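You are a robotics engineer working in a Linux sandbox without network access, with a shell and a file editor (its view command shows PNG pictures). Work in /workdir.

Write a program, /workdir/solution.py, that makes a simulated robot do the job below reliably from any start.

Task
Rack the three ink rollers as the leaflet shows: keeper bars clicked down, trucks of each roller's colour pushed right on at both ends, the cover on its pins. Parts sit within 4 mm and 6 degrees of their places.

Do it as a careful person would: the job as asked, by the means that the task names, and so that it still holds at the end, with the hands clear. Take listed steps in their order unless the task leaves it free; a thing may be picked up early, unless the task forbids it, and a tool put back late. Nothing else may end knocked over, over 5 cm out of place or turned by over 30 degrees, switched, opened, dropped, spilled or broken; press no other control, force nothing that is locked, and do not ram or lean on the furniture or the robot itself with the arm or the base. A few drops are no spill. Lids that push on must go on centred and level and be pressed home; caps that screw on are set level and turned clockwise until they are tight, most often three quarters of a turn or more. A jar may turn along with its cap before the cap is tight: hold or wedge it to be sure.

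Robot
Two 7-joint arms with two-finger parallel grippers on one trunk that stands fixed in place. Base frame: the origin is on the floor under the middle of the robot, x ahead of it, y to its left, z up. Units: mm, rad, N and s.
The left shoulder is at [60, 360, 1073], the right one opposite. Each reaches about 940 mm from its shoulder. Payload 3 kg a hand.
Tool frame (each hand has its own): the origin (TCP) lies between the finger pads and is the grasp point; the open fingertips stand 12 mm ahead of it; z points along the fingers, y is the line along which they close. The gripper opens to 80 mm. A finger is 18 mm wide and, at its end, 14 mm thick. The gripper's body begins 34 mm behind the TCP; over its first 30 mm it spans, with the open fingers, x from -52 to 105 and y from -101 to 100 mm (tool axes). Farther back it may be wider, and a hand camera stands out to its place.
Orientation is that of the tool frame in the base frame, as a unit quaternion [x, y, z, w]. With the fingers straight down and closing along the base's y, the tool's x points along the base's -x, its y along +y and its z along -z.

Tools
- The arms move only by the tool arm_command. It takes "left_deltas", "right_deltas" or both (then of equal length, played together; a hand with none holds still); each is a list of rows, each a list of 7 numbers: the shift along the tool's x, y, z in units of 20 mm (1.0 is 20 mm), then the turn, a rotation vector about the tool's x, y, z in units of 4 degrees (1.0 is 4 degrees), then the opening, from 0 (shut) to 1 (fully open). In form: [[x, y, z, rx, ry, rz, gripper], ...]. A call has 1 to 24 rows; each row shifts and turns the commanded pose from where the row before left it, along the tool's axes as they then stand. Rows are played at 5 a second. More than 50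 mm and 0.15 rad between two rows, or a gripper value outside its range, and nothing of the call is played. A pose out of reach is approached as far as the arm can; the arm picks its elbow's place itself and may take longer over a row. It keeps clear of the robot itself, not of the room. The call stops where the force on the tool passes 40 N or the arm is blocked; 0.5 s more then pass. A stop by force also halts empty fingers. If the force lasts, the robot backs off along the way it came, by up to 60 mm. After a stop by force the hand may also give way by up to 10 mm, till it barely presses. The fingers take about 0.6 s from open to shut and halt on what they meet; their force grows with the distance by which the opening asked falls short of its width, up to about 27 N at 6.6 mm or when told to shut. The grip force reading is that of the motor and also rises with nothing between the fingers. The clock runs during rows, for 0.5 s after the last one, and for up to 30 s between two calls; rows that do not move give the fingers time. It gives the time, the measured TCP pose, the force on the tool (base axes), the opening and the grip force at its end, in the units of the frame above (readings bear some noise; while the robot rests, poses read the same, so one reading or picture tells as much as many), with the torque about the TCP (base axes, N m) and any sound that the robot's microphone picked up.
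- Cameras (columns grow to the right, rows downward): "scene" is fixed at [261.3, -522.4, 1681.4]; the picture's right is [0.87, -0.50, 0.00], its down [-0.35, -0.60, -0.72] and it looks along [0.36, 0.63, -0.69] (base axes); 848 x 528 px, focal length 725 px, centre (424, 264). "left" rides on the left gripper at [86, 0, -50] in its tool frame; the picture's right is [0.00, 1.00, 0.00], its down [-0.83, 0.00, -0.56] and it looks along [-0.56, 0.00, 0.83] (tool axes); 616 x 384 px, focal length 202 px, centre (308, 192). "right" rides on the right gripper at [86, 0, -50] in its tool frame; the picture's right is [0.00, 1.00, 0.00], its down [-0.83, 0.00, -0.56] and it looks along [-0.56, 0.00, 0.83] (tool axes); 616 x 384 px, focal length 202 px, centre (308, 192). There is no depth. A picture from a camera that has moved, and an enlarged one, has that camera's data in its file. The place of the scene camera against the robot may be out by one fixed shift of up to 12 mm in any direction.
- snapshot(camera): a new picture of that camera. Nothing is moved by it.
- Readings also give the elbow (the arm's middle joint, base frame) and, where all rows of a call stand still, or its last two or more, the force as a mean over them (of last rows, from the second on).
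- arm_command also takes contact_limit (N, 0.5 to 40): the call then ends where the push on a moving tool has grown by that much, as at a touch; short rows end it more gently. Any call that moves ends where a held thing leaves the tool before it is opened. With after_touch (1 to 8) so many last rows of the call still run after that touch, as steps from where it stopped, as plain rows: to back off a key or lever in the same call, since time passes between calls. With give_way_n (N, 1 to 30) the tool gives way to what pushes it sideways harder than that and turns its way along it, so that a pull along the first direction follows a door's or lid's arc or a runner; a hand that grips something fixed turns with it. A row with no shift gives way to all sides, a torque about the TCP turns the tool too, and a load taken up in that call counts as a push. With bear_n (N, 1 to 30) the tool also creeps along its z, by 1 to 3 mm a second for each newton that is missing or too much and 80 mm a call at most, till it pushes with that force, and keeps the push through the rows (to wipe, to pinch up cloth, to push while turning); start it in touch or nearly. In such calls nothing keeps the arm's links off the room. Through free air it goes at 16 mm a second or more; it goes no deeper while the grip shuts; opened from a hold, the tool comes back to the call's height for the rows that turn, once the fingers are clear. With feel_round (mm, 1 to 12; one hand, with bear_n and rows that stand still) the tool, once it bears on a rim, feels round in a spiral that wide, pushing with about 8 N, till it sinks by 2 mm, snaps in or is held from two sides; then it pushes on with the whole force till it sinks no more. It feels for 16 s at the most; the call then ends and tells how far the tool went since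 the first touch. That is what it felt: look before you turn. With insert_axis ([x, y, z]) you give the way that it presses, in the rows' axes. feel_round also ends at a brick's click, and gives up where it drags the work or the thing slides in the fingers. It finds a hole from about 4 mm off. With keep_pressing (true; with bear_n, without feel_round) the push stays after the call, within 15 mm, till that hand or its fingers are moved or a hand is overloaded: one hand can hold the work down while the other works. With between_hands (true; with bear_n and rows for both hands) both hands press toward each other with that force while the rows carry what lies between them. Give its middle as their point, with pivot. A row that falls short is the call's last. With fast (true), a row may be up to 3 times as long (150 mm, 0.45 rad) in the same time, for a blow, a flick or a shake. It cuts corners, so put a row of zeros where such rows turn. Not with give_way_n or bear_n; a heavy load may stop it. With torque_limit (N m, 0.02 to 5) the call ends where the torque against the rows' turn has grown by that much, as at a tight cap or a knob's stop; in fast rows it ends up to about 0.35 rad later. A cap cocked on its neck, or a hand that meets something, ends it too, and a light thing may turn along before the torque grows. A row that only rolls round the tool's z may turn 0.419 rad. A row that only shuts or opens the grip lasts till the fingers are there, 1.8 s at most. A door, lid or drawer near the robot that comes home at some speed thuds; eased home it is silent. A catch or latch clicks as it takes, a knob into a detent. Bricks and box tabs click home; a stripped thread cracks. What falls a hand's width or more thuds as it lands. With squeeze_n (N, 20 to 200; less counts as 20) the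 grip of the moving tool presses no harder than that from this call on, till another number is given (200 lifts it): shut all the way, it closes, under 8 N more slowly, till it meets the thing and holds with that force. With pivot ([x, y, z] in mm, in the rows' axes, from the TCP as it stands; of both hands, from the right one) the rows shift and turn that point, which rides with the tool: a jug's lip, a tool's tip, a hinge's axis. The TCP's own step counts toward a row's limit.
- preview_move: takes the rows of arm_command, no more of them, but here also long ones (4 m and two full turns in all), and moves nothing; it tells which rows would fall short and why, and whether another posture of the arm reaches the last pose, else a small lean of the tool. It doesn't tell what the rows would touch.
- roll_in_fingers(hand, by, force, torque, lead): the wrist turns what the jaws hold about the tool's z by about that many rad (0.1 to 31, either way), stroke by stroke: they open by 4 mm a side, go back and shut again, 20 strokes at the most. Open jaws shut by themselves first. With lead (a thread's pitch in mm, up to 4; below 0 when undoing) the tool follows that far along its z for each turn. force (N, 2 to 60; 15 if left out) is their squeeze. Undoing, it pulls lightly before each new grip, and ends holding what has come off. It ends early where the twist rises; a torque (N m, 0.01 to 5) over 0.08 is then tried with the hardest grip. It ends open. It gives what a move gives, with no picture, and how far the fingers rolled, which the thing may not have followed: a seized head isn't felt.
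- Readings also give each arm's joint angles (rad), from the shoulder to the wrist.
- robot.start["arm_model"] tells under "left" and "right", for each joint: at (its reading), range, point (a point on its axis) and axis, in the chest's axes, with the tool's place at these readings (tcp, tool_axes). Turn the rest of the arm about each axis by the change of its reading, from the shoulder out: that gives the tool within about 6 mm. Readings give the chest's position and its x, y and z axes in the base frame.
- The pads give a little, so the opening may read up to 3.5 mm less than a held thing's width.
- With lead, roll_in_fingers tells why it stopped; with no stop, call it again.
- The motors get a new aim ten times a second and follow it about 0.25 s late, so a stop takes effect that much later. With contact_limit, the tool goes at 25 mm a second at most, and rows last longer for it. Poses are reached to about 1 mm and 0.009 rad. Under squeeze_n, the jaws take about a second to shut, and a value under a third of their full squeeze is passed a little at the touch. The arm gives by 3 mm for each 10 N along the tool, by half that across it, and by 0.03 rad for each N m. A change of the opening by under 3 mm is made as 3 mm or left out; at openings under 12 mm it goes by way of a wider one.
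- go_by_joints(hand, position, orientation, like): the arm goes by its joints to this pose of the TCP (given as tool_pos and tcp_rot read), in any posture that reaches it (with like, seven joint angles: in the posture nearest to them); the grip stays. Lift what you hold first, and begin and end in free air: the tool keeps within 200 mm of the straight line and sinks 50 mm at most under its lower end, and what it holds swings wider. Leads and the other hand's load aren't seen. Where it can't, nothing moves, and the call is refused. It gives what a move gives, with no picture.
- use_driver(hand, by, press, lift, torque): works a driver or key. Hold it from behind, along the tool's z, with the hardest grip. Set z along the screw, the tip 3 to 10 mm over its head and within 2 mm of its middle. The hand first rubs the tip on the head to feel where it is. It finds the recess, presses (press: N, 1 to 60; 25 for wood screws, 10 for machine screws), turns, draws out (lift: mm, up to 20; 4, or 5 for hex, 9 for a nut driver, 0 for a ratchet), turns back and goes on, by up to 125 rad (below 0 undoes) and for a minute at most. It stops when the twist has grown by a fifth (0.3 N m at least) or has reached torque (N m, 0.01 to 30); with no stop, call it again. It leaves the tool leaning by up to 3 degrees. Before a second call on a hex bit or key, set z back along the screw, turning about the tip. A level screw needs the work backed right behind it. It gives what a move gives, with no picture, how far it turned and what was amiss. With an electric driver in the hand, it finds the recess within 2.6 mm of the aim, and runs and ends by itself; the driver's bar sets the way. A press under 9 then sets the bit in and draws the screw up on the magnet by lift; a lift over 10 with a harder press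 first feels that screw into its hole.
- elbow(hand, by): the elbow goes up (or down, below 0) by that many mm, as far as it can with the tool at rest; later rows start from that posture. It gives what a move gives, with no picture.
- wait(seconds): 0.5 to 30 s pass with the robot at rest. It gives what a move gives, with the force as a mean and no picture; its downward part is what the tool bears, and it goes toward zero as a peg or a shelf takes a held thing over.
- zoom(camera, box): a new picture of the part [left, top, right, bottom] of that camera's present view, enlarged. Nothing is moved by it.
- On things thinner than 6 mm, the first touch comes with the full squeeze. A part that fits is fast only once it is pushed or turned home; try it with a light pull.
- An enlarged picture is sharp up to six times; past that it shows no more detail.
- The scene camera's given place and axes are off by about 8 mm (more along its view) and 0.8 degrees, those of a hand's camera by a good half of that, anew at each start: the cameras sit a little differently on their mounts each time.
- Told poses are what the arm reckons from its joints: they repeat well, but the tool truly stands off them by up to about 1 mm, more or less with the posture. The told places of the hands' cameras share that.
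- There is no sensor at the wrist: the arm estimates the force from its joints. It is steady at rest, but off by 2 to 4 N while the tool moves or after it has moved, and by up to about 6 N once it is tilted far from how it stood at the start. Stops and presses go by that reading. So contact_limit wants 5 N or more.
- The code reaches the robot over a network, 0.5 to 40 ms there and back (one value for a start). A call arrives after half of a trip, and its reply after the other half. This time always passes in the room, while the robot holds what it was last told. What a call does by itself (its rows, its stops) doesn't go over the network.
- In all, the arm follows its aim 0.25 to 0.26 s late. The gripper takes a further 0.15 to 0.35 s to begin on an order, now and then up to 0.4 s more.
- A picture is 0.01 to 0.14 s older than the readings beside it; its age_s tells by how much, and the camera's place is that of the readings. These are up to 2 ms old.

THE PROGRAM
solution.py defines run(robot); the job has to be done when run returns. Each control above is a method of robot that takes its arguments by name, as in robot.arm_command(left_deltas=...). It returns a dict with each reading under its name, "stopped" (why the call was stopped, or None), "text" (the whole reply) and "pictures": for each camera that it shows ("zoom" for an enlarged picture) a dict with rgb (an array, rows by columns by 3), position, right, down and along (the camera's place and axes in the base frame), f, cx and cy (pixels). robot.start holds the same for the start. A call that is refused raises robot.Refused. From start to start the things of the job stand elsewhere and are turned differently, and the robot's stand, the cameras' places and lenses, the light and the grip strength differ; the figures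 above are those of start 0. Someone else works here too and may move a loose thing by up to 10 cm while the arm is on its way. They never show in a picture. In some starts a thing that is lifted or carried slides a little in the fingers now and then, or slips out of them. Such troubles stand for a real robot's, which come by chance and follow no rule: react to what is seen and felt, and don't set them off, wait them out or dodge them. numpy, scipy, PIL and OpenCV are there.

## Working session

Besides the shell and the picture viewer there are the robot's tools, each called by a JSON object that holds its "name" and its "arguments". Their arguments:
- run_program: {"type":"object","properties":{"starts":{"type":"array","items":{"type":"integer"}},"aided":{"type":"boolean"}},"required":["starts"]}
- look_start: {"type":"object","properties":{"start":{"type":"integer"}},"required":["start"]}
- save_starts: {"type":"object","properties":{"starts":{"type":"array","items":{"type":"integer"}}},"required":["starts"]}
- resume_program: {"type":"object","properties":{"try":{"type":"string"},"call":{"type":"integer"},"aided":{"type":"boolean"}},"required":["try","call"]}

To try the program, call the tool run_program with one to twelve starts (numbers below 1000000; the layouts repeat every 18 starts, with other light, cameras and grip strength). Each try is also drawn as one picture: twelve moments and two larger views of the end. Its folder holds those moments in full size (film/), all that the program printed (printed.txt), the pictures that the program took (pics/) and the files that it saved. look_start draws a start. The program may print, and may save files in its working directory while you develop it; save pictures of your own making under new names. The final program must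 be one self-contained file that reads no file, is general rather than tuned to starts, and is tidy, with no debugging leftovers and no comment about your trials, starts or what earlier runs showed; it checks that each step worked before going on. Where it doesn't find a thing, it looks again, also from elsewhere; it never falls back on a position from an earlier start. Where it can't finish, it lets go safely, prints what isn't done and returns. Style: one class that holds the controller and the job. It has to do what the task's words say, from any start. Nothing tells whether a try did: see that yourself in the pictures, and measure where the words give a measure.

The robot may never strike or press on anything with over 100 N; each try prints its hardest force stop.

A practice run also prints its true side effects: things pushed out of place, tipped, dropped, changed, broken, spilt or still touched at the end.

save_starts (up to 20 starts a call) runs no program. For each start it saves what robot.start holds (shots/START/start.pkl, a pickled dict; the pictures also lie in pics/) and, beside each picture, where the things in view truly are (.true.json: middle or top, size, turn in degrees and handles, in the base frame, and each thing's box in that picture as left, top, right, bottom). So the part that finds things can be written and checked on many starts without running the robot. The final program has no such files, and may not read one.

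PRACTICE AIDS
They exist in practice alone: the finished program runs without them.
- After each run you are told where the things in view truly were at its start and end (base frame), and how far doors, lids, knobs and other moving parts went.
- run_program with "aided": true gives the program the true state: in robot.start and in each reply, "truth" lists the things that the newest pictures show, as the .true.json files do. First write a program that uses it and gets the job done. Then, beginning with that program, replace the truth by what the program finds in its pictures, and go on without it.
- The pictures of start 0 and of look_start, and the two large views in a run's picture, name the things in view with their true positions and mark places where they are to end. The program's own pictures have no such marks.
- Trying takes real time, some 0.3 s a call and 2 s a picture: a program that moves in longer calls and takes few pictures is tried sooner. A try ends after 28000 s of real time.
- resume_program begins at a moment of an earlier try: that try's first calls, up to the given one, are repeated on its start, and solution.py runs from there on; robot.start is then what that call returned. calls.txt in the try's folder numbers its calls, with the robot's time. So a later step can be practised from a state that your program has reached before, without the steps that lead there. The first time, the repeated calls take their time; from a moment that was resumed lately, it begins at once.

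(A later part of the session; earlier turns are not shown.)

```bash
cd /workdir && sed -n 301,600p src/c_class.py
```

```text
        best = []
        for index in np.argsort(merits)[:-300:-1]:
            if all(distance(poses[index], other) > 15 for other in best):
                best.append(poses[index])
        return best[:6]

    # ------------------------------------------------------------ finding

    def silhouette(self, view, pose, point_sets):
        return [self.project(view, carry(pose, points)) for points in point_sets]

    def ground(self, point):
        """The height of the board or, beside it, of the table."""
        x, y, _ = carry(inv(self.board.pose), point)
        return self.board.pose[2, 3] - (0 if abs(x) < 155 and abs(y) < 390 else 12)

    def tops(self, view, spot, kind):
        """The heights that something seen at this pixel may rest on."""
        base = self.board.pose[2, 3]
        on_rack = [base + height for height in (12, 45, 70)
                   if np.abs(carry(inv(self.rack.pose), self.cast(view, spot, base + height + 10))[:2]).max() < 100]
        x, y, _ = carry(inv(self.board.pose), self.cast(view, spot, base + 20))
        if kind == "roller" and abs(x) < 50 and 184 < y < 364:
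            return [base + 7]
        on_rails = [base + 7.5] if kind in ("roller", "cover") else []
        return [self.ground(self.cast(view, spot, base + 10))] + on_rails + on_rack

    def marked(self, view, thing, pose):
        """How plainly (0 to 1) the thing's marks show at this pose."""
        if thing.body.marks is None:
            return 1.0
        first, second = (carry(pose, points) for points in thing.body.marks)
        seen = ~self.hidden(view, first, thing) & ~self.hidden(view, second, thing)
        if seen.sum() < 4:
            return 0.7
        first, second = (sample(view.tones, self.project(view, points[seen])[None])[0] for points in (first, second))
        usual = np.median(first - second, 0)
        return min(1.0, np.mean((first - second) @ usual > 5 * norm(usual)) / 0.8)

    def sunk(self, thing, pose):
        """Whether the thing would be inside the rack or the table at this pose."""
        points = carry(pose, thing.body.edges[:, :3])
        return min(gaps(self.rack.body, carry(inv(self.rack.pose), points)).min(),
                   points[:, 2].min() - self.ground(pose[:3, 3]) + 12) < -3.5

    def guesses(self, view, thing, evidence, blob, top):
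        """For each group of resting poses on this top, the one whose silhouette best matches the patch."""
        rows, columns = np.nonzero(blob)
        spot, middle = np.array([columns.mean(), rows.mean()]), np.vstack(thing.body.painted).mean(0)

        def resting(rest, pixel):
            centre = carry(rest, middle)
            return shift(*self.cast(view, pixel, top + centre[2]) - centre) @ rest

        rough = resting(RESTS[thing.kind][0][0], spot)
        depth = (inv(self.camera(view)) @ rough)[2, 3]
        area = fill(blob.shape, self.silhouette(view, rough, thing.body.painted)).sum()
        if not 30 < depth < 700 or not 0.25 * area < len(rows) < (2.4 if thing.kind == "truck" else 5) * area:
            return []
        zoom, margin = min(1.0, depth / view.f), 25 * view.f / depth
        low = np.maximum([columns.min() - margin, rows.min() - margin], 0).astype(int)
        window = cv2.resize(evidence[low[1]:int(rows.max() + margin), low[0]:int(columns.max() + margin)],
                            None, fx=zoom, fy=zoom, interpolation=cv2.INTER_AREA)

        def match(rest):
            pixel, outlines = spot, self.silhouette(view, resting(rest, spot), thing.body.painted)
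            for _ in range(3):
                pixel = pixel + 0.65 * (spot - centroid(np.vstack(outlines)))
                outlines = self.silhouette(view, resting(rest, pixel), thing.body.painted)
            if np.ptp(np.vstack(outlines), axis=0).max() * zoom > 600:
                return 0.0, rough
            score, offset = best_match(window, [(spots - low + 0.5) * zoom - 0.5 for spots in outlines], 3)
            return score, resting(rest, pixel + offset / zoom)

        return [max(map(match, group), key=lambda guess: guess[0]) for group in RESTS[thing.kind]]

    def track(self, view, thing, pose):
        """Fit a resting thing near this pose. Returns the pose with its score."""
        def trust(fitted):
            in_sight = 1 - self.hidden(view, carry(fitted, thing.body.edges[:, :3]), thing).mean()
            return min(1.0, 2 * in_sight) * self.marked(view, thing, fitted) * (not self.sunk(thing, fitted))

        def fit_from(starts, spread):
            unsure, sight = doubt(spread), pose[:3, 3] - self.camera(view)[:3, 3]
            unsure[:3, 2] = sight / sight[2] * unsure[2, 2]
            return self.best_fit([(view, thing)], starts, unsure, trust=trust)

        slides = (0, 6, -6, 12, -12, 18, -18) if thing.kind in ("roller", "bar") else (0,)
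        best, score = fit_from([pose @ shift(y=slide) for slide in slides], SPREADS[thing.kind])
        if score < SURE and thing.kind != "truck":  # it may lean on something
            axes = [np.cross(pose[:3, 1], UP)] + [pose[:3, 1]] * (thing.kind == "cover")
            leaning = fit_from([nudged(pose, np.r_[0, 0, 0, tilt * axis]) @ shift(y=slide) for slide in slides[:3]
                                for tilt in (0, 10, -10, 20, -20, 30, -30) for axis in axes], (3, 3, 10, 4, 4, 2))
            if leaning[1] > max(FAIR, score + 0.1):
                return leaning
        return best, score

    def identify(self, view, thing, evidence, blob):
        """The pose of the thing that best explains a patch of its colour, if any does."""
        best, best_merit = None, 0.0
        for rank, top in enumerate(self.tops(view, np.argwhere(blob).mean(0)[::-1], thing.kind)):
            guesses = self.guesses(view, thing, evidence, blob, top)
            for match, pose in guesses:
                if match > max(0.7, max(match for match, _ in guesses) - 0.25):
                    pose, score = self.track(view, thing, pose)
                    merit = score + match / 2 - 0.03 * rank
                    if score > LEAST[thing.kind] and merit > best_merit:
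                        best, best_merit = pose, merit
        return best

    def find(self, view, parts):
        """Add to the known things all others of these kinds and colours that the picture shows whole."""
        paints, size = paint_map(view, self.grey[view.hand]), view.rgb.shape[:2]

        def covered(pose, point_sets):
            return cv2.dilate(fill(size, self.silhouette(view, pose, point_sets)), np.ones((5, 5))) > 0

        unseen = covered(view.tool, [corners(solid) for solid in finger_solids(view.gap)])
        for other in self.things:
            if other.kind not in ("rack", "board") and (carry(inv(self.camera(view)) @ other.pose,
                                                              other.body.points)[:, 2] > 0).any():
                unseen |= covered(other.pose, other.body.painted)
        found = []
        for kind, colour in parts:
            tried = np.zeros(size, bool)
            while True:
                patches = ((paints == colour) & ~unseen & ~tried).astype(np.uint8)
                count, labels, stats, _ = cv2.connectedComponentsWithStats(
                    cv2.morphologyEx(patches, cv2.MORPH_OPEN, np.ones((3, 3))))
                if count < 2 or stats[1:, 4].max() < 60:
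                    break
                blob, thing = labels == 1 + stats[1:, 4].argmax(), make_thing(kind, colour, None)
                if not (blob[[0, -1]].any() or blob[:, [0, -1]].any()):
                    evidence = np.where(unseen, 0, np.where(paints == colour, 1, -1)).astype(np.float32)
                    thing.pose = self.identify(view, thing, evidence, blob)
                if thing.pose is not None:
                    found.append(thing)
                    self.clues = [clue for clue in self.clues if norm(clue - thing.pose[:3, 3]) > 30]
                    self.things.append(thing)
                    unseen |= covered(thing.pose, thing.body.painted)
                if not (unseen & blob).any():
                    tried |= blob
        return found

    def forget(self, thing):
        self.things = without(self.things, thing)

    def lose(self, thing):
        """Note that the thing is no longer where it was thought to be."""
        self.forget(thing)
        self.clues.insert(0, thing.pose[:3, 3])
        self.mislaid.append(thing)
        self.held = None if self.held is thing else self.held

    def contradicts(self, view, paints, thing):
        """Whether the picture shows, from near by, that the thing isn't where it is thought to be."""
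        centre = thing.body.centres[0]
        points = carry(thing.pose, centre + 0.65 * (skin(thing.body.solids[0], 5) - centre))
        seen = ~self.hidden(view, points, thing)
        columns, rows = np.rint(self.project(view, points[seen])).astype(int).T
        shown = paints[rows, columns]
        if seen.mean() < 0.5 or distance(thing.pose, self.camera(view)) > 240 or np.mean(shown == thing.colour) > 0.55:
            return False
        return np.isin(shown, ("red", "blue")).mean() > 0.7 or self.track(view, thing, thing.pose)[1] < FAIR

    def refresh(self, view):
        """Drop the loose things that the picture contradicts, and add those that are new in it."""
        paints = paint_map(view, self.grey[view.hand])
        for thing in list(self.things):
            if thing.state == "loose" and self.contradicts(view, paints, thing):
                self.lose(thing)
        return self.find(view, [part for part in PARTS if self.missing(*part) or self.loose(*part)])

    def missing(self, kind, colour):
        """How many parts of this kind and colour are still wanted, beyond those that are known."""
        wanted = sum((task.kind, task.colour, task.thing) == (kind, colour, None) for task in self.tasks)
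        return wanted - len(self.loose(kind, colour))

    def loose(self, kind, colour):
        return [t for t in self.things if (t.kind, t.colour, t.state) == (kind, colour, "loose")]

    def within_reach(self, hand, pose):
        """The pose, drawn toward the shoulder and turned till the arm is at ease in it."""
        inward = (self.shoulder[hand] - pose[:3, 3]) * (1, 1, 0)
        poses = (shift(*inward / norm(inward) * back) @ pose @ turn(z=twist)
                 for twist in (0, 30, -30, 60, -60) for back in range(0, 400, 20))
        ease = 3 + angle(-UP, pose[:3, 2]) / 4
        return next((near for near in poses if self.strain(hand, near) < ease), PARK[hand])

    def survey(self, point, yaw=0.0):
        """Look down on the point with the nearer hand, and note the loose parts round it."""
        hand, height = HANDS[int(point[1] < 0)], self.board.pose[2, 3]
        self.opening[hand] = 80.0
        self.travel(hand, self.within_reach(
            hand, shift(*point[:2], height + 240) @ turn(z=yaw if hand == "right" else -yaw) @ DOWN))
        self.refresh(self.look(hand, cube((*point[:2], height + 10), (165, 165, 20))))

    def search(self, kind, colour):
        """Look for a part where things were last lost, then all over the board and round it, from several sides."""
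        places = carry(self.board.pose, [(x, y, 0) for x, y in SWEEP])
        for yaw, point in [*product((0, 90, -90), self.clues[:3]), *product((0, 80), places)]:
            self.survey(point, yaw)
            if self.loose(kind, colour):
                return True
        return False

    # ------------------------------------------------------------ getting ready

    def find_rack(self):
        """Look for the rack from high up, at one place after another. Returns the view that shows it."""
        self.opening["left"], rack = 80.0, make_thing("rack", "pale", None, "fixed")
        for x, y in LOOKOUTS:
            self.travel("left", shift(x, y, BENCH + 300) @ DOWN)
            view = self.look("left")
            places = np.array(around(shift(x + 70, y, BENCH), (180, 240), 6))
            for yaw, height in product(sorted(range(-30, 31, 5), key=abs), (0, -25, 25)):
                starts = self.scan(view, rack, shift(z=height) @ places @ turn(z=yaw))
                rack.pose, score = self.best_fit([(view, rack)], starts, doubt((8, 8, 10, 0.3, 0.3, 2)))
                if score > 0.42:
                    self.things, self.rack = [rack], rack
                    return view
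        raise RuntimeError("the rack isn't to be seen")

    def look_at_rack(self, hand):
        return self.look(hand, carry(self.rack.pose, cube((0, 0, 40), (112, 122, 42))))

    def calibrate(self, hand):
        """Measure how the hand's camera sits, from its fingers and from several sides of the rack."""
        sights, fingers = [], []
        for x, y, z, yaw, self.opening[hand] in STATIONS[hand]:
            self.travel(hand, self.within_reach(hand, self.rack.pose @ shift(x, y, z) @ turn(z=yaw) @ DOWN))
            sights.append((self.look_at_rack(hand), self.rack))
            if len(fingers) < 2:
                view = self.look(hand, carry(self.tool(hand), cube((0, 0, 2), (16, self.gap(hand) / 2 + 28, 18))))
                fingers.append((view, view.fingers))
        mounts = []
        for guess in sorted(product(range(-16, 17, 4), range(-12, 13, 4), range(-14, 15, 7)), key=norm):
            self.mount[hand] = MOUNT @ shift(*guess)
            mounts.append((self.fit(fingers, np.eye(4), doubt(0), (2, 2, 3, 0.1, 0.1, 0.3))[1], self.mount[hand]))
            if mounts[-1][0] > 0.7:
                break
        self.mount[hand] = max(mounts, key=lambda result: result[0])[1]
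        starts = [shift(z=z) @ pose for pose in around(self.rack.pose, (20, 20), 10) for z in (0, -10, 10)]
        pose, score = self.best_fit(sights[:1], starts, doubt((5, 5, 4, 0.3, 0.3, 2)), 0.55)
        for _ in range(2):
            pose, score = self.fit(sights + fingers, pose, doubt((3, 3, 3, 0.1, 0.1, 0.5)),
                                   (1.5, 1.5, 1.5, 0.7, 0.7, 0.7), ())
        if min(self.fit([sight], pose, doubt(0), rounds=())[1] for sight in sights) < 0.5:
            raise RuntimeError(f"the {hand} camera's views of the rack don't agree")
        self.rack.pose = shift(*pose[:3, 3]) @ turn(z=rotation_of(pose)[2])

    def find_board(self, view):
        board = make_thing("board", "grey", None, "fixed")
        board.pose, score = self.best_fit([(view, board)], around(self.rack.pose @ shift(45), (100, 100), 20),
                                          doubt((8, 8, 0.5, 0.1, 0.1, 2)), 0.7)
        if score < 0.5:
            raise RuntimeError("the board isn't to be seen")
        self.board = board
        self.things.append(board)

    def learn_grey(self, view):
        """Note how the board looks to this camera."""
        points = carry(self.board.pose, list(product(range(-140, 141, 10), range(-370, 371, 10), [0])))
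        spots = self.project(view, points[~self.hidden(view, points, self.board)])
        self.grey[view.hand] = shade(sample(view.rgb, spots[None]), 65, 85)

    def read_leaflet(self):
        """The rollers' colours from front to rear, as the leaflet's second step draws them."""
        leaflet = make_thing("leaflet", "pale", None, "fixed")
        usual = self.board.pose @ shift(177, -25, -6)
        for back, side in ((0, 0), (60, 60), (60, -60)):
            self.travel("left", self.within_reach("left", usual @ shift(-222 - back, side, 346) @ DOWN @ turn(y=-35)))
            view = self.look("left", carry(usual, [(x, y, z) for x, z in ((-25, -15), (170, 280)) for y in (-300, 300)]))
            starts = [pose @ turn(y=-60) for pose in around(usual, (20, 140), 20)]
            leaflet.pose, score = self.best_fit([(view, leaflet)], starts, doubt((8, 12, 3, 0.2, 3, 1.5)), 0.8)
            panel = carry(leaflet.pose, list(product(range(165, 246), range(95), [0])))
            order = ink_order(sample(view.rgb, self.project(view, panel).reshape(81, 95, 2)))
            if score > 0.6 and order:
                self.things.append(leaflet)
                return order
        raise RuntimeError("the leaflet can't be read")

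    def get_ready(self):
        """Find the rack, the board and the leaflet, and measure both cameras."""
        self.things = []
        view = self.find_rack()
        self.calibrate("left")
        self.find_board(view)
        self.learn_grey(view)
        order = self.read_leaflet()
        self.calibrate("right")
        self.learn_grey(self.look("right"))
        self.tasks = task_list(order)
```

```bash
cd /workdir && cat src/d_job.py
```

```text
    # ------------------------------------------------------------ planning

    def room(self, hand, pose, grip, obstacles, part=None):
        """How much spare room (up to 3 mm) the hand has on its way to a grasp. The fingers may touch the part."""
        skin_points, wanted = hand_skin(grip.opening)
        wanted, least = np.r_[wanted, 70.0], 3.0
        on_ground = np.where(wanted < 2, -1.0, wanted)
        for back in (0, 12, 30, 60):
            tool = backed(pose @ grip.pose, back)
            points = np.vstack([carry(tool, skin_points), self.wrist(hand, tool)])
            least = min(least, (points[:, 2] - on_ground).min() - self.board.pose[2, 3] + 12)
            for thing in obstacles:
                if least <= GRAZE:
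                    return least
                local, margin = carry(inv(thing.pose), points), on_ground if thing is self.board else wanted
                near = np.maximum(thing.body.low - local, local - thing.body.high).max(1) < margin + 3
                near &= wanted > 2 * (thing is part)
                least = (gaps(thing.body, local[near]) - margin[near]).min(initial=least)
        return least

    def easiest(self, hand, grip, choices, budget, obstacles, part=None):
        """The cheapest of these (cost, pose) choices for a part that the hand can get to with this grasp."""
        def cost_of(cost, pose):
            tool = pose @ grip.pose
            change = distance(tool, self.aim[hand]) / 300 + norm(rotation_of(inv(tool) @ self.aim[hand])) / 60
            return cost + self.strain(hand, tool) + change * (part is not None), pose

        best = budget, None
        for cost, pose in sorted((cost_of(*choice) for choice in choices), key=lambda choice: choice[0]):
            spare = self.room(hand, pose, grip, obstacles, part) if cost < best[0] else GRAZE
            cost += (3 - spare) ** 2 + 60 * (spare < 0)
            if spare > GRAZE and cost < best[0]:
                best = cost, pose
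        return best

    def plan(self, parts, goals, final, obstacles, best=Record(cost=np.inf)):
        """The easiest way to take one of the parts to one of the (cost, pose) goals, if it beats the best so far."""
        least = min((cost for cost, _ in goals), default=np.inf)
        for grip, part, hand in product(sorted(GRASPS[parts[0].kind], key=lambda g: g.cost), parts, HANDS):
            if grip.final or not final:
                starts = [(grip.cost, pose) for pose in twins(part.kind, part.pose) if grip.cost + least < best.cost]
                cost, start = self.easiest(hand, grip, starts, best.cost - least, obstacles, part)
                if start is not None:
                    cost, goal = self.easiest(hand, grip, [(cost + c, g) for c, g in goals], best.cost,
                                              without(obstacles, part))
                    if goal is not None:
                        best = Record(cost=cost, part=part, hand=hand, grasp=grip, start=start, goal=goal, final=final)
        return best

    def seats(self, task):
        seat = self.rack.pose @ task.seat
        return [(0, pose) for pose in (spun if task.kind == "truck" else twins)(task.kind, seat)]

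    def rests(self, parts):
        """Poses in which such a part can be put down at the free places in front of the board, with their costs."""
        body, poses = parts[0].body, []
        others = np.vstack([carry(thing.pose, skin(block(thing.body.low, thing.body.high), 20))
                            for thing in self.things if thing.kind != "board" and (thing is not parts[0] or parts[1:])]
                           + self.clues)
        for rank, spot in enumerate(SPOTS.get(parts[0].kind, SPOTS["other"])):
            for cost, rest in PUTS[parts[0].kind]:
                points = carry(rest, body.points)
                place = self.board.pose @ shift(*spot, -12 - points[:, 2].min())
                if (np.abs(carry(inv(place), others)) - np.abs(points).max(0))[:, :2].max(1).min() > 55:
                    poses.append((15 + cost + rank, place @ rest))
        return poses

    def make_way(self, part, depth):
        """A plan that takes something away which keeps the hand from the part."""
        fixed = [thing for thing in self.things if thing.state != "loose" or thing is part]
        alone, plan = self.plan([part], self.rests([part]), False, fixed), Record(cost=np.inf)
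        for other in without(self.things, part) if alone.cost < np.inf else []:
            if plan.cost == np.inf and other.state == "loose" and self.room(alone.hand, alone.start, alone.grasp, [other]) <= 0:
                plan = self.plan([other], self.rests([other]), False, self.things)
                plan = self.make_way(other, depth - 1) if plan.cost == np.inf and depth else plan
        return plan

    def fingertips(self, part, way, length):
        """A way for shut fingertips to shove the part along: from behind it or else bearing on its top."""
        others, points = without(self.things, part), surface(part.body, part.pose)
        core, side = carry(part.pose, corners(part.body.solids[0])), np.cross(UP, way)
        middle, offsets = core.mean(0) * (1, 1, 0), points - core.mean(0)
        tail = middle + way * (offsets[np.abs(offsets @ side) < 16] @ way).min() + (points[:, 2].min() + 4) * UP
        top = middle + core[:, 2].max() * UP + 22 * part.pose[:3, 1] * (part.kind == "bar" and part.pose[2, 2] > 0.7)
        starts = [(tail - way * back + side * aside, length + back - 12, False)
                  for back in (25, 60, 100, 140) for aside in (0, 7, -7)] + [(top, length, True)]
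        heading = np.degrees(np.arctan2(way[1], way[0]))
        for (spot, stroke, on_top), tips, yaw, hand in product(starts, SHUT_TIPS, range(0, 360, 90), HANDS):
            pose = shift(*spot) @ turn(z=heading + yaw)
            tools = [shift(*way * step) @ pose @ tips.pose for step in np.linspace(0, stroke, 12)]
            if (max(self.strain(hand, tool) for tool in tools[::11]) < 20
                    and self.room(hand, pose, tips, self.things, part if on_top else None) > 0
                    and all(clearance(others, carry(tool, hand_skin(0)[0]), 1) > 0 for tool in tools)):
                return Record(hand=hand, tool=tools[0], stroke=way * stroke, on_top=on_top)
        return None

    def plan_shove(self, part):
        """The shortest shove that takes the part to where it can be grasped, if there is one."""
        others, points = without(self.things, part), surface(part.body, part.pose)
        axis = (part if part.kind in ("roller", "bar") else self.rack).pose[:3, 1] * (1, 1, 0)
        contact = clearance(others, points, 0) - 1
        for length, yaw in product((25, 50, 80, 110, 140), (90, 0, 180, 270)):
            way = carry(turn(z=yaw), axis / norm(axis))
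            moved = make_thing(part.kind, part.colour, shift(*way * (length - 10)) @ part.pose)
            if (clearance(others, np.vstack([points + way * step for step in range(0, length, 4)]), 0) > contact
                    and self.plan([moved], self.rests([part]), False, others + [moved]).cost < np.inf):
                shove = self.fingertips(part, way, length)
                if shove:
                    return shove
        return None

    def choose(self, parts, task):
        """A plan that takes one of the parts to the task's seat, or to where it's easier to get at, or frees it."""
        seats = self.seats(task) if task and (task.kind, task.colour) == (parts[0].kind, parts[0].colour) else []
        plan = self.plan(parts, self.rests(parts), False, self.things, self.plan(parts, seats, True, self.things))
        for part in parts:
            plan = self.make_way(part, 2) if plan.cost == np.inf else plan
        if plan.cost == np.inf:
            shove = next(filter(None, map(self.plan_shove, parts)), None)
            if shove:
                self.shove(shove)
            for part in parts:
                self.lose(part)
            raise RuntimeError(f"there is no clear way to take the {parts[0].kind}")
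        return plan

    def awkward(self):
        """A bar that lies on its side, or a small part that a filled rack would keep the hands from, if there is one."""
        filled = self.things + [make_thing(task.kind, task.colour, self.rack.pose @ task.seat) for task in self.tasks[:-1]]
        for part in self.things:
            if part.state == "loose" and part.kind in ("bar", "truck"):
                lying = part.kind == "bar" and part.pose[2, 2] < 0.7
                if lying or self.plan([part], self.rests([part]), False, filled, Record(cost=45)).cost == 45:
                    return [part]
        return []

    # ------------------------------------------------------------ handling

    def vantage(self, hand, part, hover):
        """The hover pose or, if the part is hidden from there, one that looks down on it from another side."""
        points = carry(part.pose, part.body.edges[:, :3])
        above = [shift(*part.pose[:3, 3]) @ turn(z=yaw) @ DOWN @ shift(-50, 0, -130) for yaw in range(0, 360, 45)]
        for pose in [hover] + sorted(above, key=lambda pose: norm(rotation_of(inv(hover) @ pose))):
            view = make_view(self.robot.start["pictures"][hand], hand, pose, self.opening[hand])
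            if self.strain(hand, pose) < np.inf and self.hidden(view, points, part).mean() < 0.4:
                return pose
        return hover

    def look_closely(self, hand, part):
        """Measure the part from just above it. Returns it, or None if it isn't there any more."""
        view = self.look(hand, bounds(part.body, part.pose, 22))
        pose, score = self.track(view, part, part.pose)
        if score > FAIR:
            part.pose = pose
        else:
            self.forget(part)
        self.refresh(view)
        for found in sorted(self.loose(part.kind, part.colour), key=lambda other: distance(other.pose, part.pose)):
            if distance(found.pose, part.pose) < 20:
                return found
        self.lose(part)
        return None

    def approach(self, parts, task):
        """Bring a hand over one of the parts. Returns a plan that a close look and the robot's reach confirm."""
        plan = self.choose(parts, task)
        for looks in range(4):
            hand, hover = plan.hand, backed(plan.start @ plan.grasp.pose, 60)
            self.opening[hand] = 60.0
            self.travel(hand, self.vantage(hand, plan.part, hover))
            part = self.look_closely(hand, plan.part)
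            if part is None:
                raise RuntimeError(f"the {plan.part.kind} isn't where it was")
            start = min(twins(part.kind, part.pose), key=lambda pose: norm(rotation_of(inv(pose) @ plan.start)))
            spare = self.room(hand, start, plan.grasp, self.things, part)
            if looks and close(start, plan.start, 5, 10) and spare > GRAZE:
                plan.part, plan.start = part, start
            else:
                plan = self.choose([part], task)
            tools = [pose @ plan.grasp.pose for pose in (plan.start, plan.goal)]
            if plan.hand == hand and plan.part is part and close(backed(tools[0], 60), hover, 20, 20):
                if self.reaches(hand, tools):
                    return plan
                self.shunned.append((hand, tools[self.reaches(hand, tools[:1])]))
                plan = self.choose([part], task)
        raise RuntimeError(f"no way to take the {plan.part.kind} held up")

    def pinch(self, hand, part, pose, grip):
        """Bring the open fingers round the part, which lies at this pose, and shut them."""
        tool, aside = pose @ grip.pose, shift(*pose[:3, 2] * grip.snug)
        self.opening[hand] = grip.opening
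        self.follow(hand, self.route(hand, self.aim[hand], backed(aside @ tool, 50), 20))
        self.line_up(hand, backed(aside @ tool, 30))
        way = tool[:3, 3] - backed(tool, 1)[:3, 3]
        if self.push(hand, way, 30, 8, 3) and distance(self.tool(hand), aside @ tool) > 4:
            self.shunned.append((hand, tool))
            raise RuntimeError(f"the fingers met something on the way to the {part.kind}")
        if grip.snug:
            self.push(hand, -pose[:3, 2], grip.snug + 0.7, 6, 1)
        self.set_fingers(hand, 0.0)
        if abs(self.gap(hand) - grip.width + 1) > 2.5:
            self.set_fingers(hand, grip.opening)
            raise RuntimeError(f"the fingers didn't get hold of the {part.kind}")
        part.state, part.hand, part.width, part.grasp, part.grip = "held", hand, grip.width, grip, inv(grip.pose)
        self.held = part

    def shove(self, plan):
        """Bring the shut fingertips behind a part or on to its top, move it along, and leave it."""
        hand, tool = plan.hand, plan.tool
        self.opening[hand] = 0.0
        self.travel(hand, backed(tool, 50))
        self.line_up(hand, backed(tool, 30))
        touch = self.push(hand, tool[:3, 3] - backed(tool, 1)[:3, 3], 30 + 8 * plan.on_top, 6, 1.5)
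        if bool(touch) == plan.on_top and distance(self.tool(hand), tool) < 5:
            stroke = steps(self.aim[hand], shift(*plan.stroke) @ self.aim[hand], 5)
            if plan.on_top:
                self.play(hand, stroke, bear_n=5, insert_axis=(-tool[2, :3]).tolist())
            else:
                self.play(hand, stroke, contact_limit=12)
                self.play(hand, steps(self.aim[hand], tool, 12))
        self.play(hand, steps(self.aim[hand], backed(self.aim[hand], 12), 2))

    def take(self, plan):
        hand = plan.hand
        self.pinch(hand, plan.part, plan.start, plan.grasp)
        if self.push(hand, UP, 25, 18, 5):
            self.release(0)
            raise RuntimeError(f"the {plan.part.kind} is caught on something")

    def release(self, back):
        part, self.held = self.held, None
        part.state = "loose"
        self.set_fingers(part.hand, part.grasp.opening)
        self.follow(part.hand, steps(self.aim[part.hand], backed(self.aim[part.hand], back), 12))

    def measure_held(self):
        """Measure how the part sits in the fingers."""
        part = self.held
        tool, meant = self.tool(part.hand), inv(part.grasp.pose)
        view = self.look(part.hand, bounds(part.body, tool @ meant, 16))
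        tilts = (0, -5, 5) if part.kind == "roller" else (0, -8, 8, -16, 16)
        slides = sorted(product((0, -4, 4, -8, 8, -12, 12), (0, 4, -4, 8), tilts), key=norm)
        starts = [tool @ part.grip] + [tool @ shift(x, 0, z) @ turn(y=tilt) @ meant for x, z, tilt in slides[1:]]
        pose, score = self.best_fit([(view, part)], starts, doubt(PLAY[part.kind], tool), 0.55,
                                    lambda fitted: close(fitted, tool @ meant, 14, 1.8 * tilts[-1]))
        if score < 0.38:
            raise RuntimeError(f"the {part.kind} can't be made out in the fingers")
        part.pose, part.grip = pose, inv(tool) @ pose

    def measure_rack(self, hand):
        """Measure where the rack stands now, in a wide search if it is lost. What is seated in it goes along."""
        reach, yaws = (120, range(-24, 25, 4)) if self.rack_lost else (12, (0, -4, 4))
        view = self.look(hand, bounds(self.rack.body, self.rack.pose, reach + 12))
        starts = [pose @ turn(z=yaw) for pose in around(self.rack.pose, (reach, reach), 6) for yaw in yaws]
        starts = self.scan(view, self.rack, np.array(starts)) if self.rack_lost else starts
        pose, score = self.best_fit([(view, self.rack)], starts, doubt((3, 3, 0.7, 0.05, 0.05, 1.5)), 0.55)
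        self.rack_lost = score < 0.42
        if self.rack_lost:
            raise RuntimeError("the rack isn't where it was")
        moved, self.rack.pose = distance(pose, self.rack.pose), pose
        for task in self.tasks:
            if task.thing:
                task.thing.pose = pose @ task.seat
        return moved

    def put_down(self, goal):
        """Set the held part down on the table, feeling for anything that may lie there."""
        part = self.held
        self.travel(part.hand, shift(z=50) @ goal @ inv(part.grip))
        if self.push(part.hand, -UP, 38, 8, 3) and part.pose[2, 3] > goal[2, 3] + 14:
            self.clues.append(goal[:3, 3])
            raise RuntimeError(f"something lies where the {part.kind} was to be put down")
        self.push(part.hand, -UP, 20, 6, 1.5)
        self.release(50)
        axis = part.pose[:3, np.abs(part.pose[2, :3]).argmax()]
        part.pose = nudged(part.pose, np.r_[0, 0, 0, np.degrees(np.cross(axis * np.sign(axis[2]), UP))])
        part.pose[2, 3] += self.ground(part.pose[:3, 3]) - carry(part.pose, part.body.points)[:, 2].min()

    def drive_home(self, task, goal):
        """Push the held part along its way on to the goal. Returns whether it got there."""
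        part, way = self.held, self.rack.pose[:3, :3] @ task.way

        def short():
            return (goal[:3, 3] - part.pose[:3, 3]) @ way

        ahead, narrows = ENTRY[task.kind]
        if short() > ahead - narrows:
            self.push(part.hand, way, short() - ahead + narrows, 8, 1.5)
        if short() > ahead - narrows + 2.5:
            return False
        self.sounds.clear()
        if short() > 4:
            self.push(part.hand, way, short() - 3, 12, 3)
        if short() > 5.5 or task.kind == "truck":
            return short() <= 5.5
        if task.kind == "bar":
            for limit in (28, 36):
                for _ in range(6):
                    if "snap" not in "".join(self.sounds) and self.push(part.hand, way, 3, limit, 0.75):
                        break
            return "snap" in "".join(self.sounds)
        self.push(part.hand, way, short() + (5 if task.kind == "cover" else 2.5), 14, 1)
        return short() < 3.5

    def seat(self, task, goal):
        """Bring the held part into its seat, and let go of it there."""
        part, hand, spin = self.held, self.held.hand, inv(self.rack.pose) @ goal

        def entry(sideways=(0, 0)):
            offset = np.dot(sideways, [(1, 0, 0), np.cross(task.way, (1, 0, 0))]) - ENTRY[task.kind][0] * task.way
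            return self.rack.pose @ shift(*offset) @ spin @ inv(part.grip)

        for sideways in RETRIES:
            self.over_rack(hand, lambda: shift(z=35) @ entry())
            self.follow(hand, steps(self.aim[hand], shift(z=30) @ entry(sideways), 12))
            self.line_up(hand, entry(sideways), 20 if task.kind == "truck" else 60)
            start = self.aim[hand]
            if self.drive_home(task, self.rack.pose @ spin):
                self.release(55)
                part.state, task.thing = "seated", part
                return
            self.follow(hand, steps(self.aim[hand], start, 5))
        raise RuntimeError(f"{task.name} won't go into its seat")

    def over_rack(self, hand, pose_of):
        """Bring the hand to a pose that depends on the rack's, and measure its load and the rack from there."""
        for _ in range(3):
            self.travel(hand, pose_of())
            if self.held:
                self.measure_held()
            if self.measure_rack(hand) < 10:
                break

    def press_on(self, task):
        """Push a truck along its shaft, right up to the rack's wall."""
        options = [(*self.easiest(hand, ASTRIDE, self.seats(task), np.inf, self.things, task.thing), hand)
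                   for hand in HANDS]
        cost, pose, hand = min(options, key=lambda option: option[0])
        if pose is None:
            raise RuntimeError(f"there is no clear way to {task.name}")
        beyond = inv(self.rack.pose) @ pose @ ASTRIDE.pose
        task.thing.hand, self.opening[hand] = hand, 60.0
        self.over_rack(hand, lambda: shift(z=35) @ self.rack.pose @ beyond)
        self.opening[hand] = ASTRIDE.opening
        self.line_up(hand, self.rack.pose @ beyond)
        self.push(hand, self.rack.pose[:3, :3] @ task.way, 20, 8, 1.5)
        self.follow(hand, steps(self.aim[hand], self.rack.pose @ beyond, 6))
        self.opening[hand] = 60.0
        self.follow(hand, steps(self.aim[hand], shift(z=35) @ self.aim[hand], 12))

    def offset_from_seat(self, task):
        """Measure a part at its seat. Returns its offset in the seat's frame, or None if it isn't seen there."""
        part, seat = task.thing, self.rack.pose @ task.seat
        view = self.look(part.hand, bounds(part.body, seat, 20))
        starts = [shift(*-out * self.rack.pose[:3, :3] @ task.way) @ seat for out in range(0, ENTRY[task.kind][0], 4)]
        spread = (0.7, 2, 0.5, 1, 1, 1) if task.kind in ("roller", "truck") else (1, 1, 1.5, 0.7, 0.7, 0.7)
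        part.pose, score = self.best_fit([(view, part)], starts, doubt(spread, seat), FAIR)
        if score < 0.35 or self.contradicts(view, paint_map(view, self.grey[part.hand]), part):
            return None
        return inv(seat) @ part.pose

    def confirm(self, task):
        """See that the part is in its seat. If it isn't, it counts as loose again."""
        for _ in range(2 if task.kind == "truck" else 1):
            if task.kind == "truck":
                self.press_on(task)
            offset = self.offset_from_seat(task)
            if offset is not None and norm(offset[:3, 3]) < 3 and angle(offset[:3, 1], (0, 1, 0)) < 4.5:
                task.thing.pose, task.done = self.rack.pose @ task.seat, True
                return
        self.lose(task.thing)
        task.thing = None
        raise RuntimeError(f"{task.name} isn't in its seat")

    def recover(self):
        """Draw both hands up, put down what is held, and look for what has been lost."""
        for hand in HANDS:
            self.aim[hand] = self.tool(hand)
            if self.raised(self.aim[hand])[2, 3] > self.aim[hand][2, 3]:
                self.play(hand, steps(self.aim[hand], backed(self.aim[hand], 60), 15))
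        if self.held:
            part = self.held
            goal = self.easiest(part.hand, part.grasp, self.rests([part]), np.inf, without(self.things, part))[1]
            part.grip = inv(part.grasp.pose)
            if goal is None:
                self.push(part.hand, -UP, 200, 8, 4)
                self.release(50)
                self.lose(part)
            else:
                self.put_down(goal)
        if self.rack_lost:
            self.opening["left"] = 80.0
            self.travel("left", self.within_reach("left", shift(*self.rack.pose[:3, 3] + 260 * UP) @ DOWN))
            self.measure_rack("left")
        mislaid, self.mislaid = self.mislaid, []
        for part, yaw in product(mislaid, (0, 90, -90)):
            if self.missing(part.kind, part.colour) > 0:
                self.survey(part.pose[:3, 3], yaw)

    # ------------------------------------------------------------ the job

    def attempt(self, action):
        """Do an action from a safe start, and report what goes wrong in it."""
        try:
            self.recover()
            action()
        except (RuntimeError, self.robot.Refused) as trouble:
            print(f"Setback: {trouble}.")

    def persist(self, tries, done, action):
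        """Repeat an action till its end is reached. Returns whether it is."""
        for _ in range(tries):
            if done():
                break
            self.attempt(action)
        return done()

    def move_out(self):
        """Bring an awkward part to the free table."""
        parts = self.awkward()
        if parts:
            plan = self.approach(parts, None)
            self.take(plan)
            self.put_down(plan.goal)

    def advance(self, task):
        """Take a part for the task to its seat, or one move nearer to it."""
        if not task.thing:
            if not self.loose(task.kind, task.colour) and not self.search(task.kind, task.colour):
                raise LookupError(f"{task.name} is nowhere to be seen")
            plan = self.approach(self.loose(task.kind, task.colour), task)
            self.take(plan)
            if not plan.final:
                return self.put_down(plan.goal)
            self.seat(task, plan.goal)
        self.confirm(task)

    def work(self):
        if not self.persist(3, lambda: self.tasks, self.get_ready):
            return
        for x, y in SWEEP[2::-1]:
            self.attempt(lambda: self.survey(carry(self.board.pose, (x, y, 0))))
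        self.persist(12, lambda: not (self.held or self.mislaid or self.awkward()), self.move_out)
        # A truck that goes on at the right can draw its roller along, so those at the left are pressed on again.
        left_trucks = [task for task in self.tasks if task.kind == "truck" and task.seat[1, 3] > 0]
        for task in self.tasks[:-1] + left_trucks + self.tasks[-1:]:
            task.done = False
            if not self.persist(12, lambda: task.done, lambda: self.advance(task)):
                return

    def parked(self):
        return not self.held and all(distance(self.tool(hand), PARK[hand]) < 20 for hand in HANDS)

    def run(self):
        try:
            self.work()
        except LookupError as missing:
            print(f"Giving up: {missing}.")
        finally:
            self.persist(3, self.parked, lambda: [self.park(hand) for hand in HANDS])
        undone = [task.name for task in self.tasks if not task.done] if self.tasks else ["the whole job"]
        print("Not done: " + ", ".join(undone) + "." if undone else "The rollers are racked and covered.")


def run(robot):
    RollerJob(robot).run()
```

```bash
cd /workdir && cat dev/hooks.py dev/drops.py dev/ed.py dev/rp.py dev/ev.sh dev/lg.sh dev/mo.py; ls; ls tries 2>/dev/null | tail -20
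```

```text
# ======== dev hooks
import time as _t
np.set_printoptions(precision=1, suppress=True, linewidth=200)
_J = RollerJob
_LOG = open("log.txt", "w")
def _p(self, *a):
    print(f"[{self.reading.get('time_s', 0):.0f}s cpu{_t.process_time():.0f}]", *a, file=_LOG, flush=True)
def _six(T): return np.r_[T[:3, 3], rotation_of(T)]
_N = [0]
def _draw(self, view, things, tag):
    im = view.rgb.astype('u1').copy()
    for t in things:
        for u in self.trace(view, t, t.pose).spots: cv2.circle(im, (int(u[0] + .5), int(u[1] + .5)), 1, (0, 255, 0), -1)
    _N[0] += 1
    cv2.putText(im, f"{_N[0]} {tag}", (4, 16), 0, .55, (255, 255, 0), 2)
    cv2.imwrite(f"o{_N[0]:03d}_{tag}.jpg", im[..., ::-1])
    import zlib
    open(f"s{_N[0]:03d}_{tag}.pkl", 'wb').write(zlib.compress(self.dump, 1))
    return _N[0]
def _truth(self, t):
    tr = getattr(self, 'truth', None) or []
    c = carry(t.pose, [0, 0, {'cover': 14, 'bar': 10.5, 'rack': 37.5}.get(t.kind, 0)])
    cand = [c - x['centre'] for x in tr if x['name'].endswith(t.kind) and (t.kind in ('bar', 'cover', 'rack') or t.colour in x['name'])]
    return f"err{min(cand, key=norm)}" if cand else ""
def _wrap(name, after=None, before=None):
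    f = getattr(_J, name)
    def g(self, *a, **k):
        if before: before(self, *a)
        try: r = f(self, *a, **k)
        except RuntimeError as e:
            if not getattr(e, 'shown', 0):
                e.shown = 1; _p(self, 'RAISE', name, e)
                if name in ('measure_held', 'measure_rack'): _draw(self, self.last, [self.held or self.rack, self.rack], 'fail')
            raise
        if after: after(self, r, *a)
        return r
    setattr(_J, name, g)
def _look(self, r, *a):
    self.last = r
    import pickle
    v = Record(**{k: x for k, x in vars(r).items() if k not in ('rgb', 'tones')}, png=cv2.imencode('.png', r.rgb.astype('u1'))[1])
    self.dump = pickle.dumps((v, {k: x for k, x in vars(self).items() if k not in ('robot', 'reading', 'last', 'dump')}))
_wrap('look', _look)
def _bf(self, r, *a): self.share = r[1]
_wrap('best_fit', _bf)
_init = _J.__init__
def _init2(self, robot):
    job = self
    class R:
        start = robot.start; Refused = robot.Refused
        def __getattr__(s, n):
            def call(**k):
                r = getattr(robot, n)(**k)
                if r.get('truth'): job.truth = r['truth']
                if r.get('stopped') or r.get('heard'): _p(job, '   !', r.get('stopped'), r.get('heard'))
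                if n == 'go_by_joints': _p(job, '   unwound', np.array(r[k['hand'] + '_joint angles']))
                if n == 'preview_move' and 'every row is' not in r['text']: _p(job, '   preview', r['text'][:300])
                return r
            return call
    _init(self, R())
_J.__init__ = _init2
_wrap('find_rack', lambda s, r: _p(s, 'rack', _six(s.rack.pose), _truth(s, s.rack)))
_wrap('calibrate', lambda s, r, h: _p(s, 'cal', h, _six(inv(MOUNT) @ s.mount[h]), _six(s.rack.pose), _truth(s, s.rack)))
_wrap('read_leaflet', lambda s, r: _p(s, 'leaflet', r, s.share))
def _rf(s, r, v):
    n = _draw(s, v, [t for t in s.things if t.state == 'loose'], 'see')
    _p(s, 'see', n, *[f"{t.colour} {t.kind} {carry(inv(s.rack.pose), t.pose[:3, 3])} {_truth(s, t)};" for t in r])
_wrap('refresh', _rf)
def _ch(s, r, *a):
    tl = [p @ r.grasp.pose for p in (r.start, r.goal)]
    _p(s, 'plan', r.part.colour, r.part.kind, r.hand, 'final' if r.final else 'stage', f"cost {r.cost:.1f} g{[g is r.grasp for g in GRASPS[r.part.kind]].index(True)}",
       *[f"{t[:3, 3]} yaw {s.heading(r.hand, t)[0]:.0f} tilt {angle(-UP, t[:3, 2]):.0f}" for t in tl])
_wrap('choose', _ch)
_wrap('pinch', lambda s, r, h, *a: _p(s, 'pinched', s.gap(h)))
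_wrap('measure_held', lambda s, r: _p(s, 'held', _draw(s, s.last, [s.held], 'held'), f"{s.share:.2f}", _six(s.held.grip @ s.held.grasp.pose), _truth(s, s.held)))
_wrap('measure_rack', lambda s, r, h, *a: _p(s, 'rack', _draw(s, s.last, [s.rack], 'rack'), f"{s.share:.2f} moved {r:.1f}", _truth(s, s.rack)))
_wrap('drive_home', lambda s, r, t, g: _p(s, 'drive', t.name, r, s.held.pose[:3, 3] - g[:3, 3], s.reading[s.held.hand + '_force']))
_wrap('offset_from_seat', lambda s, r, t: _p(s, 'offset', _draw(s, s.last, [t.thing], 'seat'), f"{s.share:.2f}", None if r is None else _six(r), _truth(s, t.thing)))
_wrap('put_down', lambda s, r, g: _p(s, 'put down'))
_wrap('travel', lambda s, r, h, p: abs(s.reading[h + '_joint angles'][2]) > .8 and _p(s, '   joints', h, np.array(s.reading[h + '_joint angles'])))
_wrap('lose', before=lambda s, t: _p(s, 'lose', t.colour, t.kind, t.pose[:3, 3]))
for _n in ('advance', 'move_out', 'get_ready', 'recover', 'press_on', 'survey'): _wrap(_n)
_wrap('run', lambda s, r: print(f"time {s.reading['time_s']:.0f} cpu {_t.process_time():.0f}"))
_said = []
def print(*a, **k):
    import builtins
    if 'file' in k: return builtins.print(*a, **k)
    if a[0].startswith('Setback'): return _said.append(a[0])
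    builtins.print(*a, f'({len(_said)} setbacks)', **k)
_wrap('shove', before=lambda s, p: _p(s, 'SHOVE', p.hand, 'top' if p.on_top else 'behind', carry(inv(s.rack.pose), p.tool[:3, 3]), f"tilt {angle(-UP, p.tool[:3, 2]):.0f}", p.stroke))

# ======== dev: random drops
_play = _J.play
_D = Record(rng=None, at=None, left=5)
def _pinch2(self, r, *a):
    if _D.rng is None: _D.rng = np.random.default_rng(int(np.asarray(self.robot.start['pictures']['scene']['rgb']).sum()))
    chance = {'truck': .3, 'roller': .4, 'bar': .45, 'cover': .6}[self.held.kind]
    _D.at = self.reading['time_s'] + _D.rng.uniform(1.2, 10) if (_D.left or self.held.kind == 'cover') and _D.rng.random() < chance else None
_wrap('pinch', _pinch2)
def _play2(self, hand, poses, **o):
    if self.held and self.held.hand == hand and _D.at is not None and self.reading['time_s'] + .2 * len(poses) > _D.at:
        k = max(1, int((_D.at - self.reading['time_s']) / .2)); _D.at = None; _D.left = max(0, _D.left - 1)
        rows = self.rows(hand, poses[:k + 2])
        for r in rows[-3:]: r[6] = min(1, (self.held.width + 12) / 80)
        for i in range(0, len(rows), 24): self.reading = self.robot.arm_command(**{hand + '_deltas': rows[i:i + 24]}, **o)
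        self.aim[hand] = self.tool(hand); _p(self, 'INJECT', self.held.kind, carry(inv(self.rack.pose), self.tool(hand)[:3, 3]))
        return _play(self, hand, [self.aim[hand]] * 5)
    return _play(self, hand, poses, **o)
_J.play = _play2
A, B, C, D, H = 'src/a_geom.py', 'src/b_see.py', 'src/c_class.py', 'src/d_job.py', 'dev/hooks.py'
def sub(f, a, b):
    s = open(f).read(); assert s.count(a) == 1, (f, a, s.count(a)); open(f, 'w').write(s.replace(a, b))
def between(f, a, b, new):
    s = open(f).read(); i = s.index(a); j = s.index(b, i); open(f, 'w').write(s[:i] + new + s[j:])
exec(open('/workdir/dev/off.py').read())
import zlib
def restore(f):
    v,st=pickle.loads(zlib.decompress(open(f,'rb').read()))
    job=RollerJob.__new__(RollerJob); vars(job).update(st)
    v.rgb=cv2.imdecode(v.png,1).astype(np.float32); v.tones=cv2.GaussianBlur(16*np.sqrt(v.rgb+4),(0,0),.8)
    v.fingers=Record(body=hand_shape(v.gap),pose=v.tool)
    for t in job.things: t.body=SHAPES[t.kind]
    job.robot=Record(Refused=KeyError); return job,v
def dump(run,n): return restore(glob.glob(f"/workdir/runs/{run.replace('_','_start')}/s{int(n):03d}_*")[0])
def terr(job,t,pose=None):
    c=carry(t.pose if pose is None else pose,[0,0,{'cover':14,'bar':10.5,'rack':37}.get(t.kind,0)])
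    cand=[c-x['centre'] for x in job.truth if x['name'].endswith(t.kind) and (t.kind in('bar','cover','rack') or t.colour in x['name'])]
    return min(cand,key=norm) if cand else np.full(3,99.)
COL={"grey":(128,128,128),"wood":(120,70,30),"green":(0,160,0),"pale":(255,255,200),"black":(0,0,0),"red":(255,0,0),"blue":(0,0,255),"brass":(255,200,0)}
def pm(v,grey):
    p=paint_map(v,grey); o=np.zeros(p.shape+(3,),'u1')
    for k,c in COL.items(): o[p==k]=c
    return o
def tile(ims,c=3,s=.8):
    ims=[cv2.resize(np.pad(i[:384,:616],((0,max(0,384-i.shape[0])),(0,max(0,616-i.shape[1])),(0,0))),None,fx=s,fy=s,interpolation=cv2.INTER_AREA) for i in ims]
    while len(ims)%c: ims.append(ims[0]*0)
    cv2.imwrite('/workdir/tmp/a.png',np.vstack([np.hstack(ims[i:i+c]) for i in range(0,len(ims),c)])[...,::-1])
def marks(job,v,t,pose=None,s=1):
    pose=t.pose if pose is None else pose
    tr=job.trace(v,t,pose); o,c=edge_profiles(v,tr.spots,tr.normals,5); f,pk=nearest_edges(o,c,np.full(len(c),1.5))
    sc=norm(tr.by_camera[:,:3],axis=1).mean(); ok=(contrast_along([tr],f)<pk/2)&(np.abs(f)<np.clip(sc/4,1,2))
    im=cv2.resize(v.rgb.astype('u1'),None,fx=s,fy=s)
    for u,k in zip(tr.spots,ok): cv2.circle(im,(int((u[0]+.5)*s),int((u[1]+.5)*s)),1,(0,255,0) if k else (255,0,255),-1)
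    return im
def label(im,txt): cv2.putText(im,txt,(4,16),0,.55,(255,255,0),2); return im
def explain(job,part,top=8):
    out=[]
    rests=job.rests([part]); print(len(rests),'rests')
    for gi,g in enumerate(GRASPS[part.kind]):
        for h in HANDS:
            best=None
            for p in twins(part.kind,part.pose):
                st=job.strain(h,p@g.pose)
                if st==np.inf: continue
                r=[(job.room(h,p,g,[t],part),t.colour+' '+t.kind) for t in job.things]+[(job.room(h,p,g,[]),'floor')]
                r=min(r[::-1],key=lambda x:x[0])
                if best is None or r[0]>best[0]: best=(*r,st,angle(-UP,(p@g.pose)[:3,2]),job.heading(h,p@g.pose)[0])
            if best: out.append((*best,gi,h,job.easiest(h,g,rests,np.inf,without(job.things,part))[0]))
    for o in sorted(out,key=lambda o:-o[0])[:top]: print('room %.1f %s strain %.1f tilt %.0f yaw %.0f g%d %s goal %.1f'%o)
#!/bin/bash
# events of runs
for d in "$@"; do echo "== $d"; grep -E "INJECT|RAISE|left the tool|passed its limit|blocked|\] see [0-9]+ [a-z]|preview" /workdir/runs/${d/_/_start}/log.txt | awk 'NR>3 || !/\] see /' | sed -E 's/ cpu[0-9]+//; s/stopped in row/row/; s/ \(the readings.*//; s/ +/ /g; s/\[ /[/g; s/\.[0-9]//g; s/RAISE/R/; s/slipped out of the fingers/slip/' | grep -v "R [a-z_]* the [a-z]* slip" | cut -c1-${W:-140}; done
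#!/bin/bash
# lg.sh run pattern before after
f=$(ls -d /workdir/runs/$1*|tail -1)/log.txt
grep -n -m${5:-1} -B${3:-8} -A${4:-4} -E "$2" $f | sed -E 's/ cpu[0-9]+//; s/stopped in row/row/; s/the force on the tool changed by as much as was asked.*got/touch/; s/the commanded pose.*one//; s/ +/ /g' | cut -c1-${W:-190}
import sys,glob,cv2,numpy as np
ims=[]
for a in sys.argv[1:]:
    if '_' in a: d=sorted(glob.glob('/workdir/runs/'+a.replace('_','_start')))[-1]
    else: ims.append(cv2.imread(glob.glob(f'{d}/o{int(a):03d}_*')[0]))
ims=[cv2.resize(np.pad(i[:384,:616],((0,max(0,384-i.shape[0])),(0,max(0,616-i.shape[1])),(0,0))),None,fx=.8,fy=.8,interpolation=cv2.INTER_AREA) for i in ims]
c=min(3,len(ims))
while len(ims)%c: ims.append(ims[0]*0)
cv2.imwrite('/workdir/tmp/a.png',np.vstack([np.hstack(ims[i:i+c]) for i in range(0,len(ims),c)]))
data
dev
mk.sh
pics
runs
shots
solution.py
src
src_v1
start0
tmp
```

```bash
cd /workdir && W=170 dev/ev.sh 026_120 026_122 | head -150; ls runs/026_start120 | grep -v -E '^(o|s)[0-9]' 
```

```text
== 026_120
[136s] INJECT roller [40 190 71]
[142s] see 9 red roller [47 215 20] err[0 1 -0];
[163s] INJECT roller [-0 0 83]
[170s] see 13 red roller [-0 0 58] err[-0 1 2];
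[268s] INJECT bar [-0 83 137]
[284s] see 25 brass bar [3 79 76] err[-0 0 -0];
[311s] ! row 24 (left hand): the held thing left the tool; the commanded pose is now the measured one None
[320s] see 27 brass bar [-195 313 -12] err[0 -0 -0];
[326s] R advance the bar isn't where it was
[331s] see 29 brass bar [-228 395. -12] err[0 0. -0];
[357s] INJECT bar [-209 229 23]
[364s] see 31 brass bar [-208 232 -12] err[0 -0 0];
[383s] ! row 2 (left hand): the force on the tool passed its limit at 40 N
[432s] ! row 4 (left hand): the force on the tool passed its limit at 40 N
[463s] INJECT bar [-209 229 61. ]
[470s] see 36 brass bar [-205 227 -12] err[0 -0 0];
[495s] ! row 8 (left hand): the held thing left the tool; the commanded pose is now the measured one thud
[499s] see 38 brass bar [-191 177 -12] err[0 -0 0];
[552s] ! row 11 (left hand): the force on the tool passed its limit at 40 N
== 026_122
[216s] INJECT bar [91 24 119]
[225s] see 17 brass bar [101 24 6] err[0 0 -0];
[254s] INJECT bar [0 83 102]
[261s] see 21 brass bar [-0 83 68] err[-0 0 1];
[300s] INJECT bar [0 83 99]
[307s] see 25 brass bar [-0. 84 66] err[-0 0 -0];
[339s] R advance the bar is caught on something
[361s] R advance the bar is caught on something
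[376s] R advance the bar is caught on something
[394s] R advance the bar is caught on something
[413s] R advance the bar is caught on something
[431s] R advance the bar is caught on something
[446s] ! row 5 (left hand): the held thing left the tool; the commanded pose is now the measured one None
[452s] see 33 brass bar [-11 88 66] err[-0 -0 -0. ];
[485s] R advance the bar is caught on something
[488s] see 35 red truck [-18 24 25] err[-137 299 11];
[502s] R advance the bar is caught on something
calls.txt
film
film.png
log.txt
pics
printed.txt
solution.py
```

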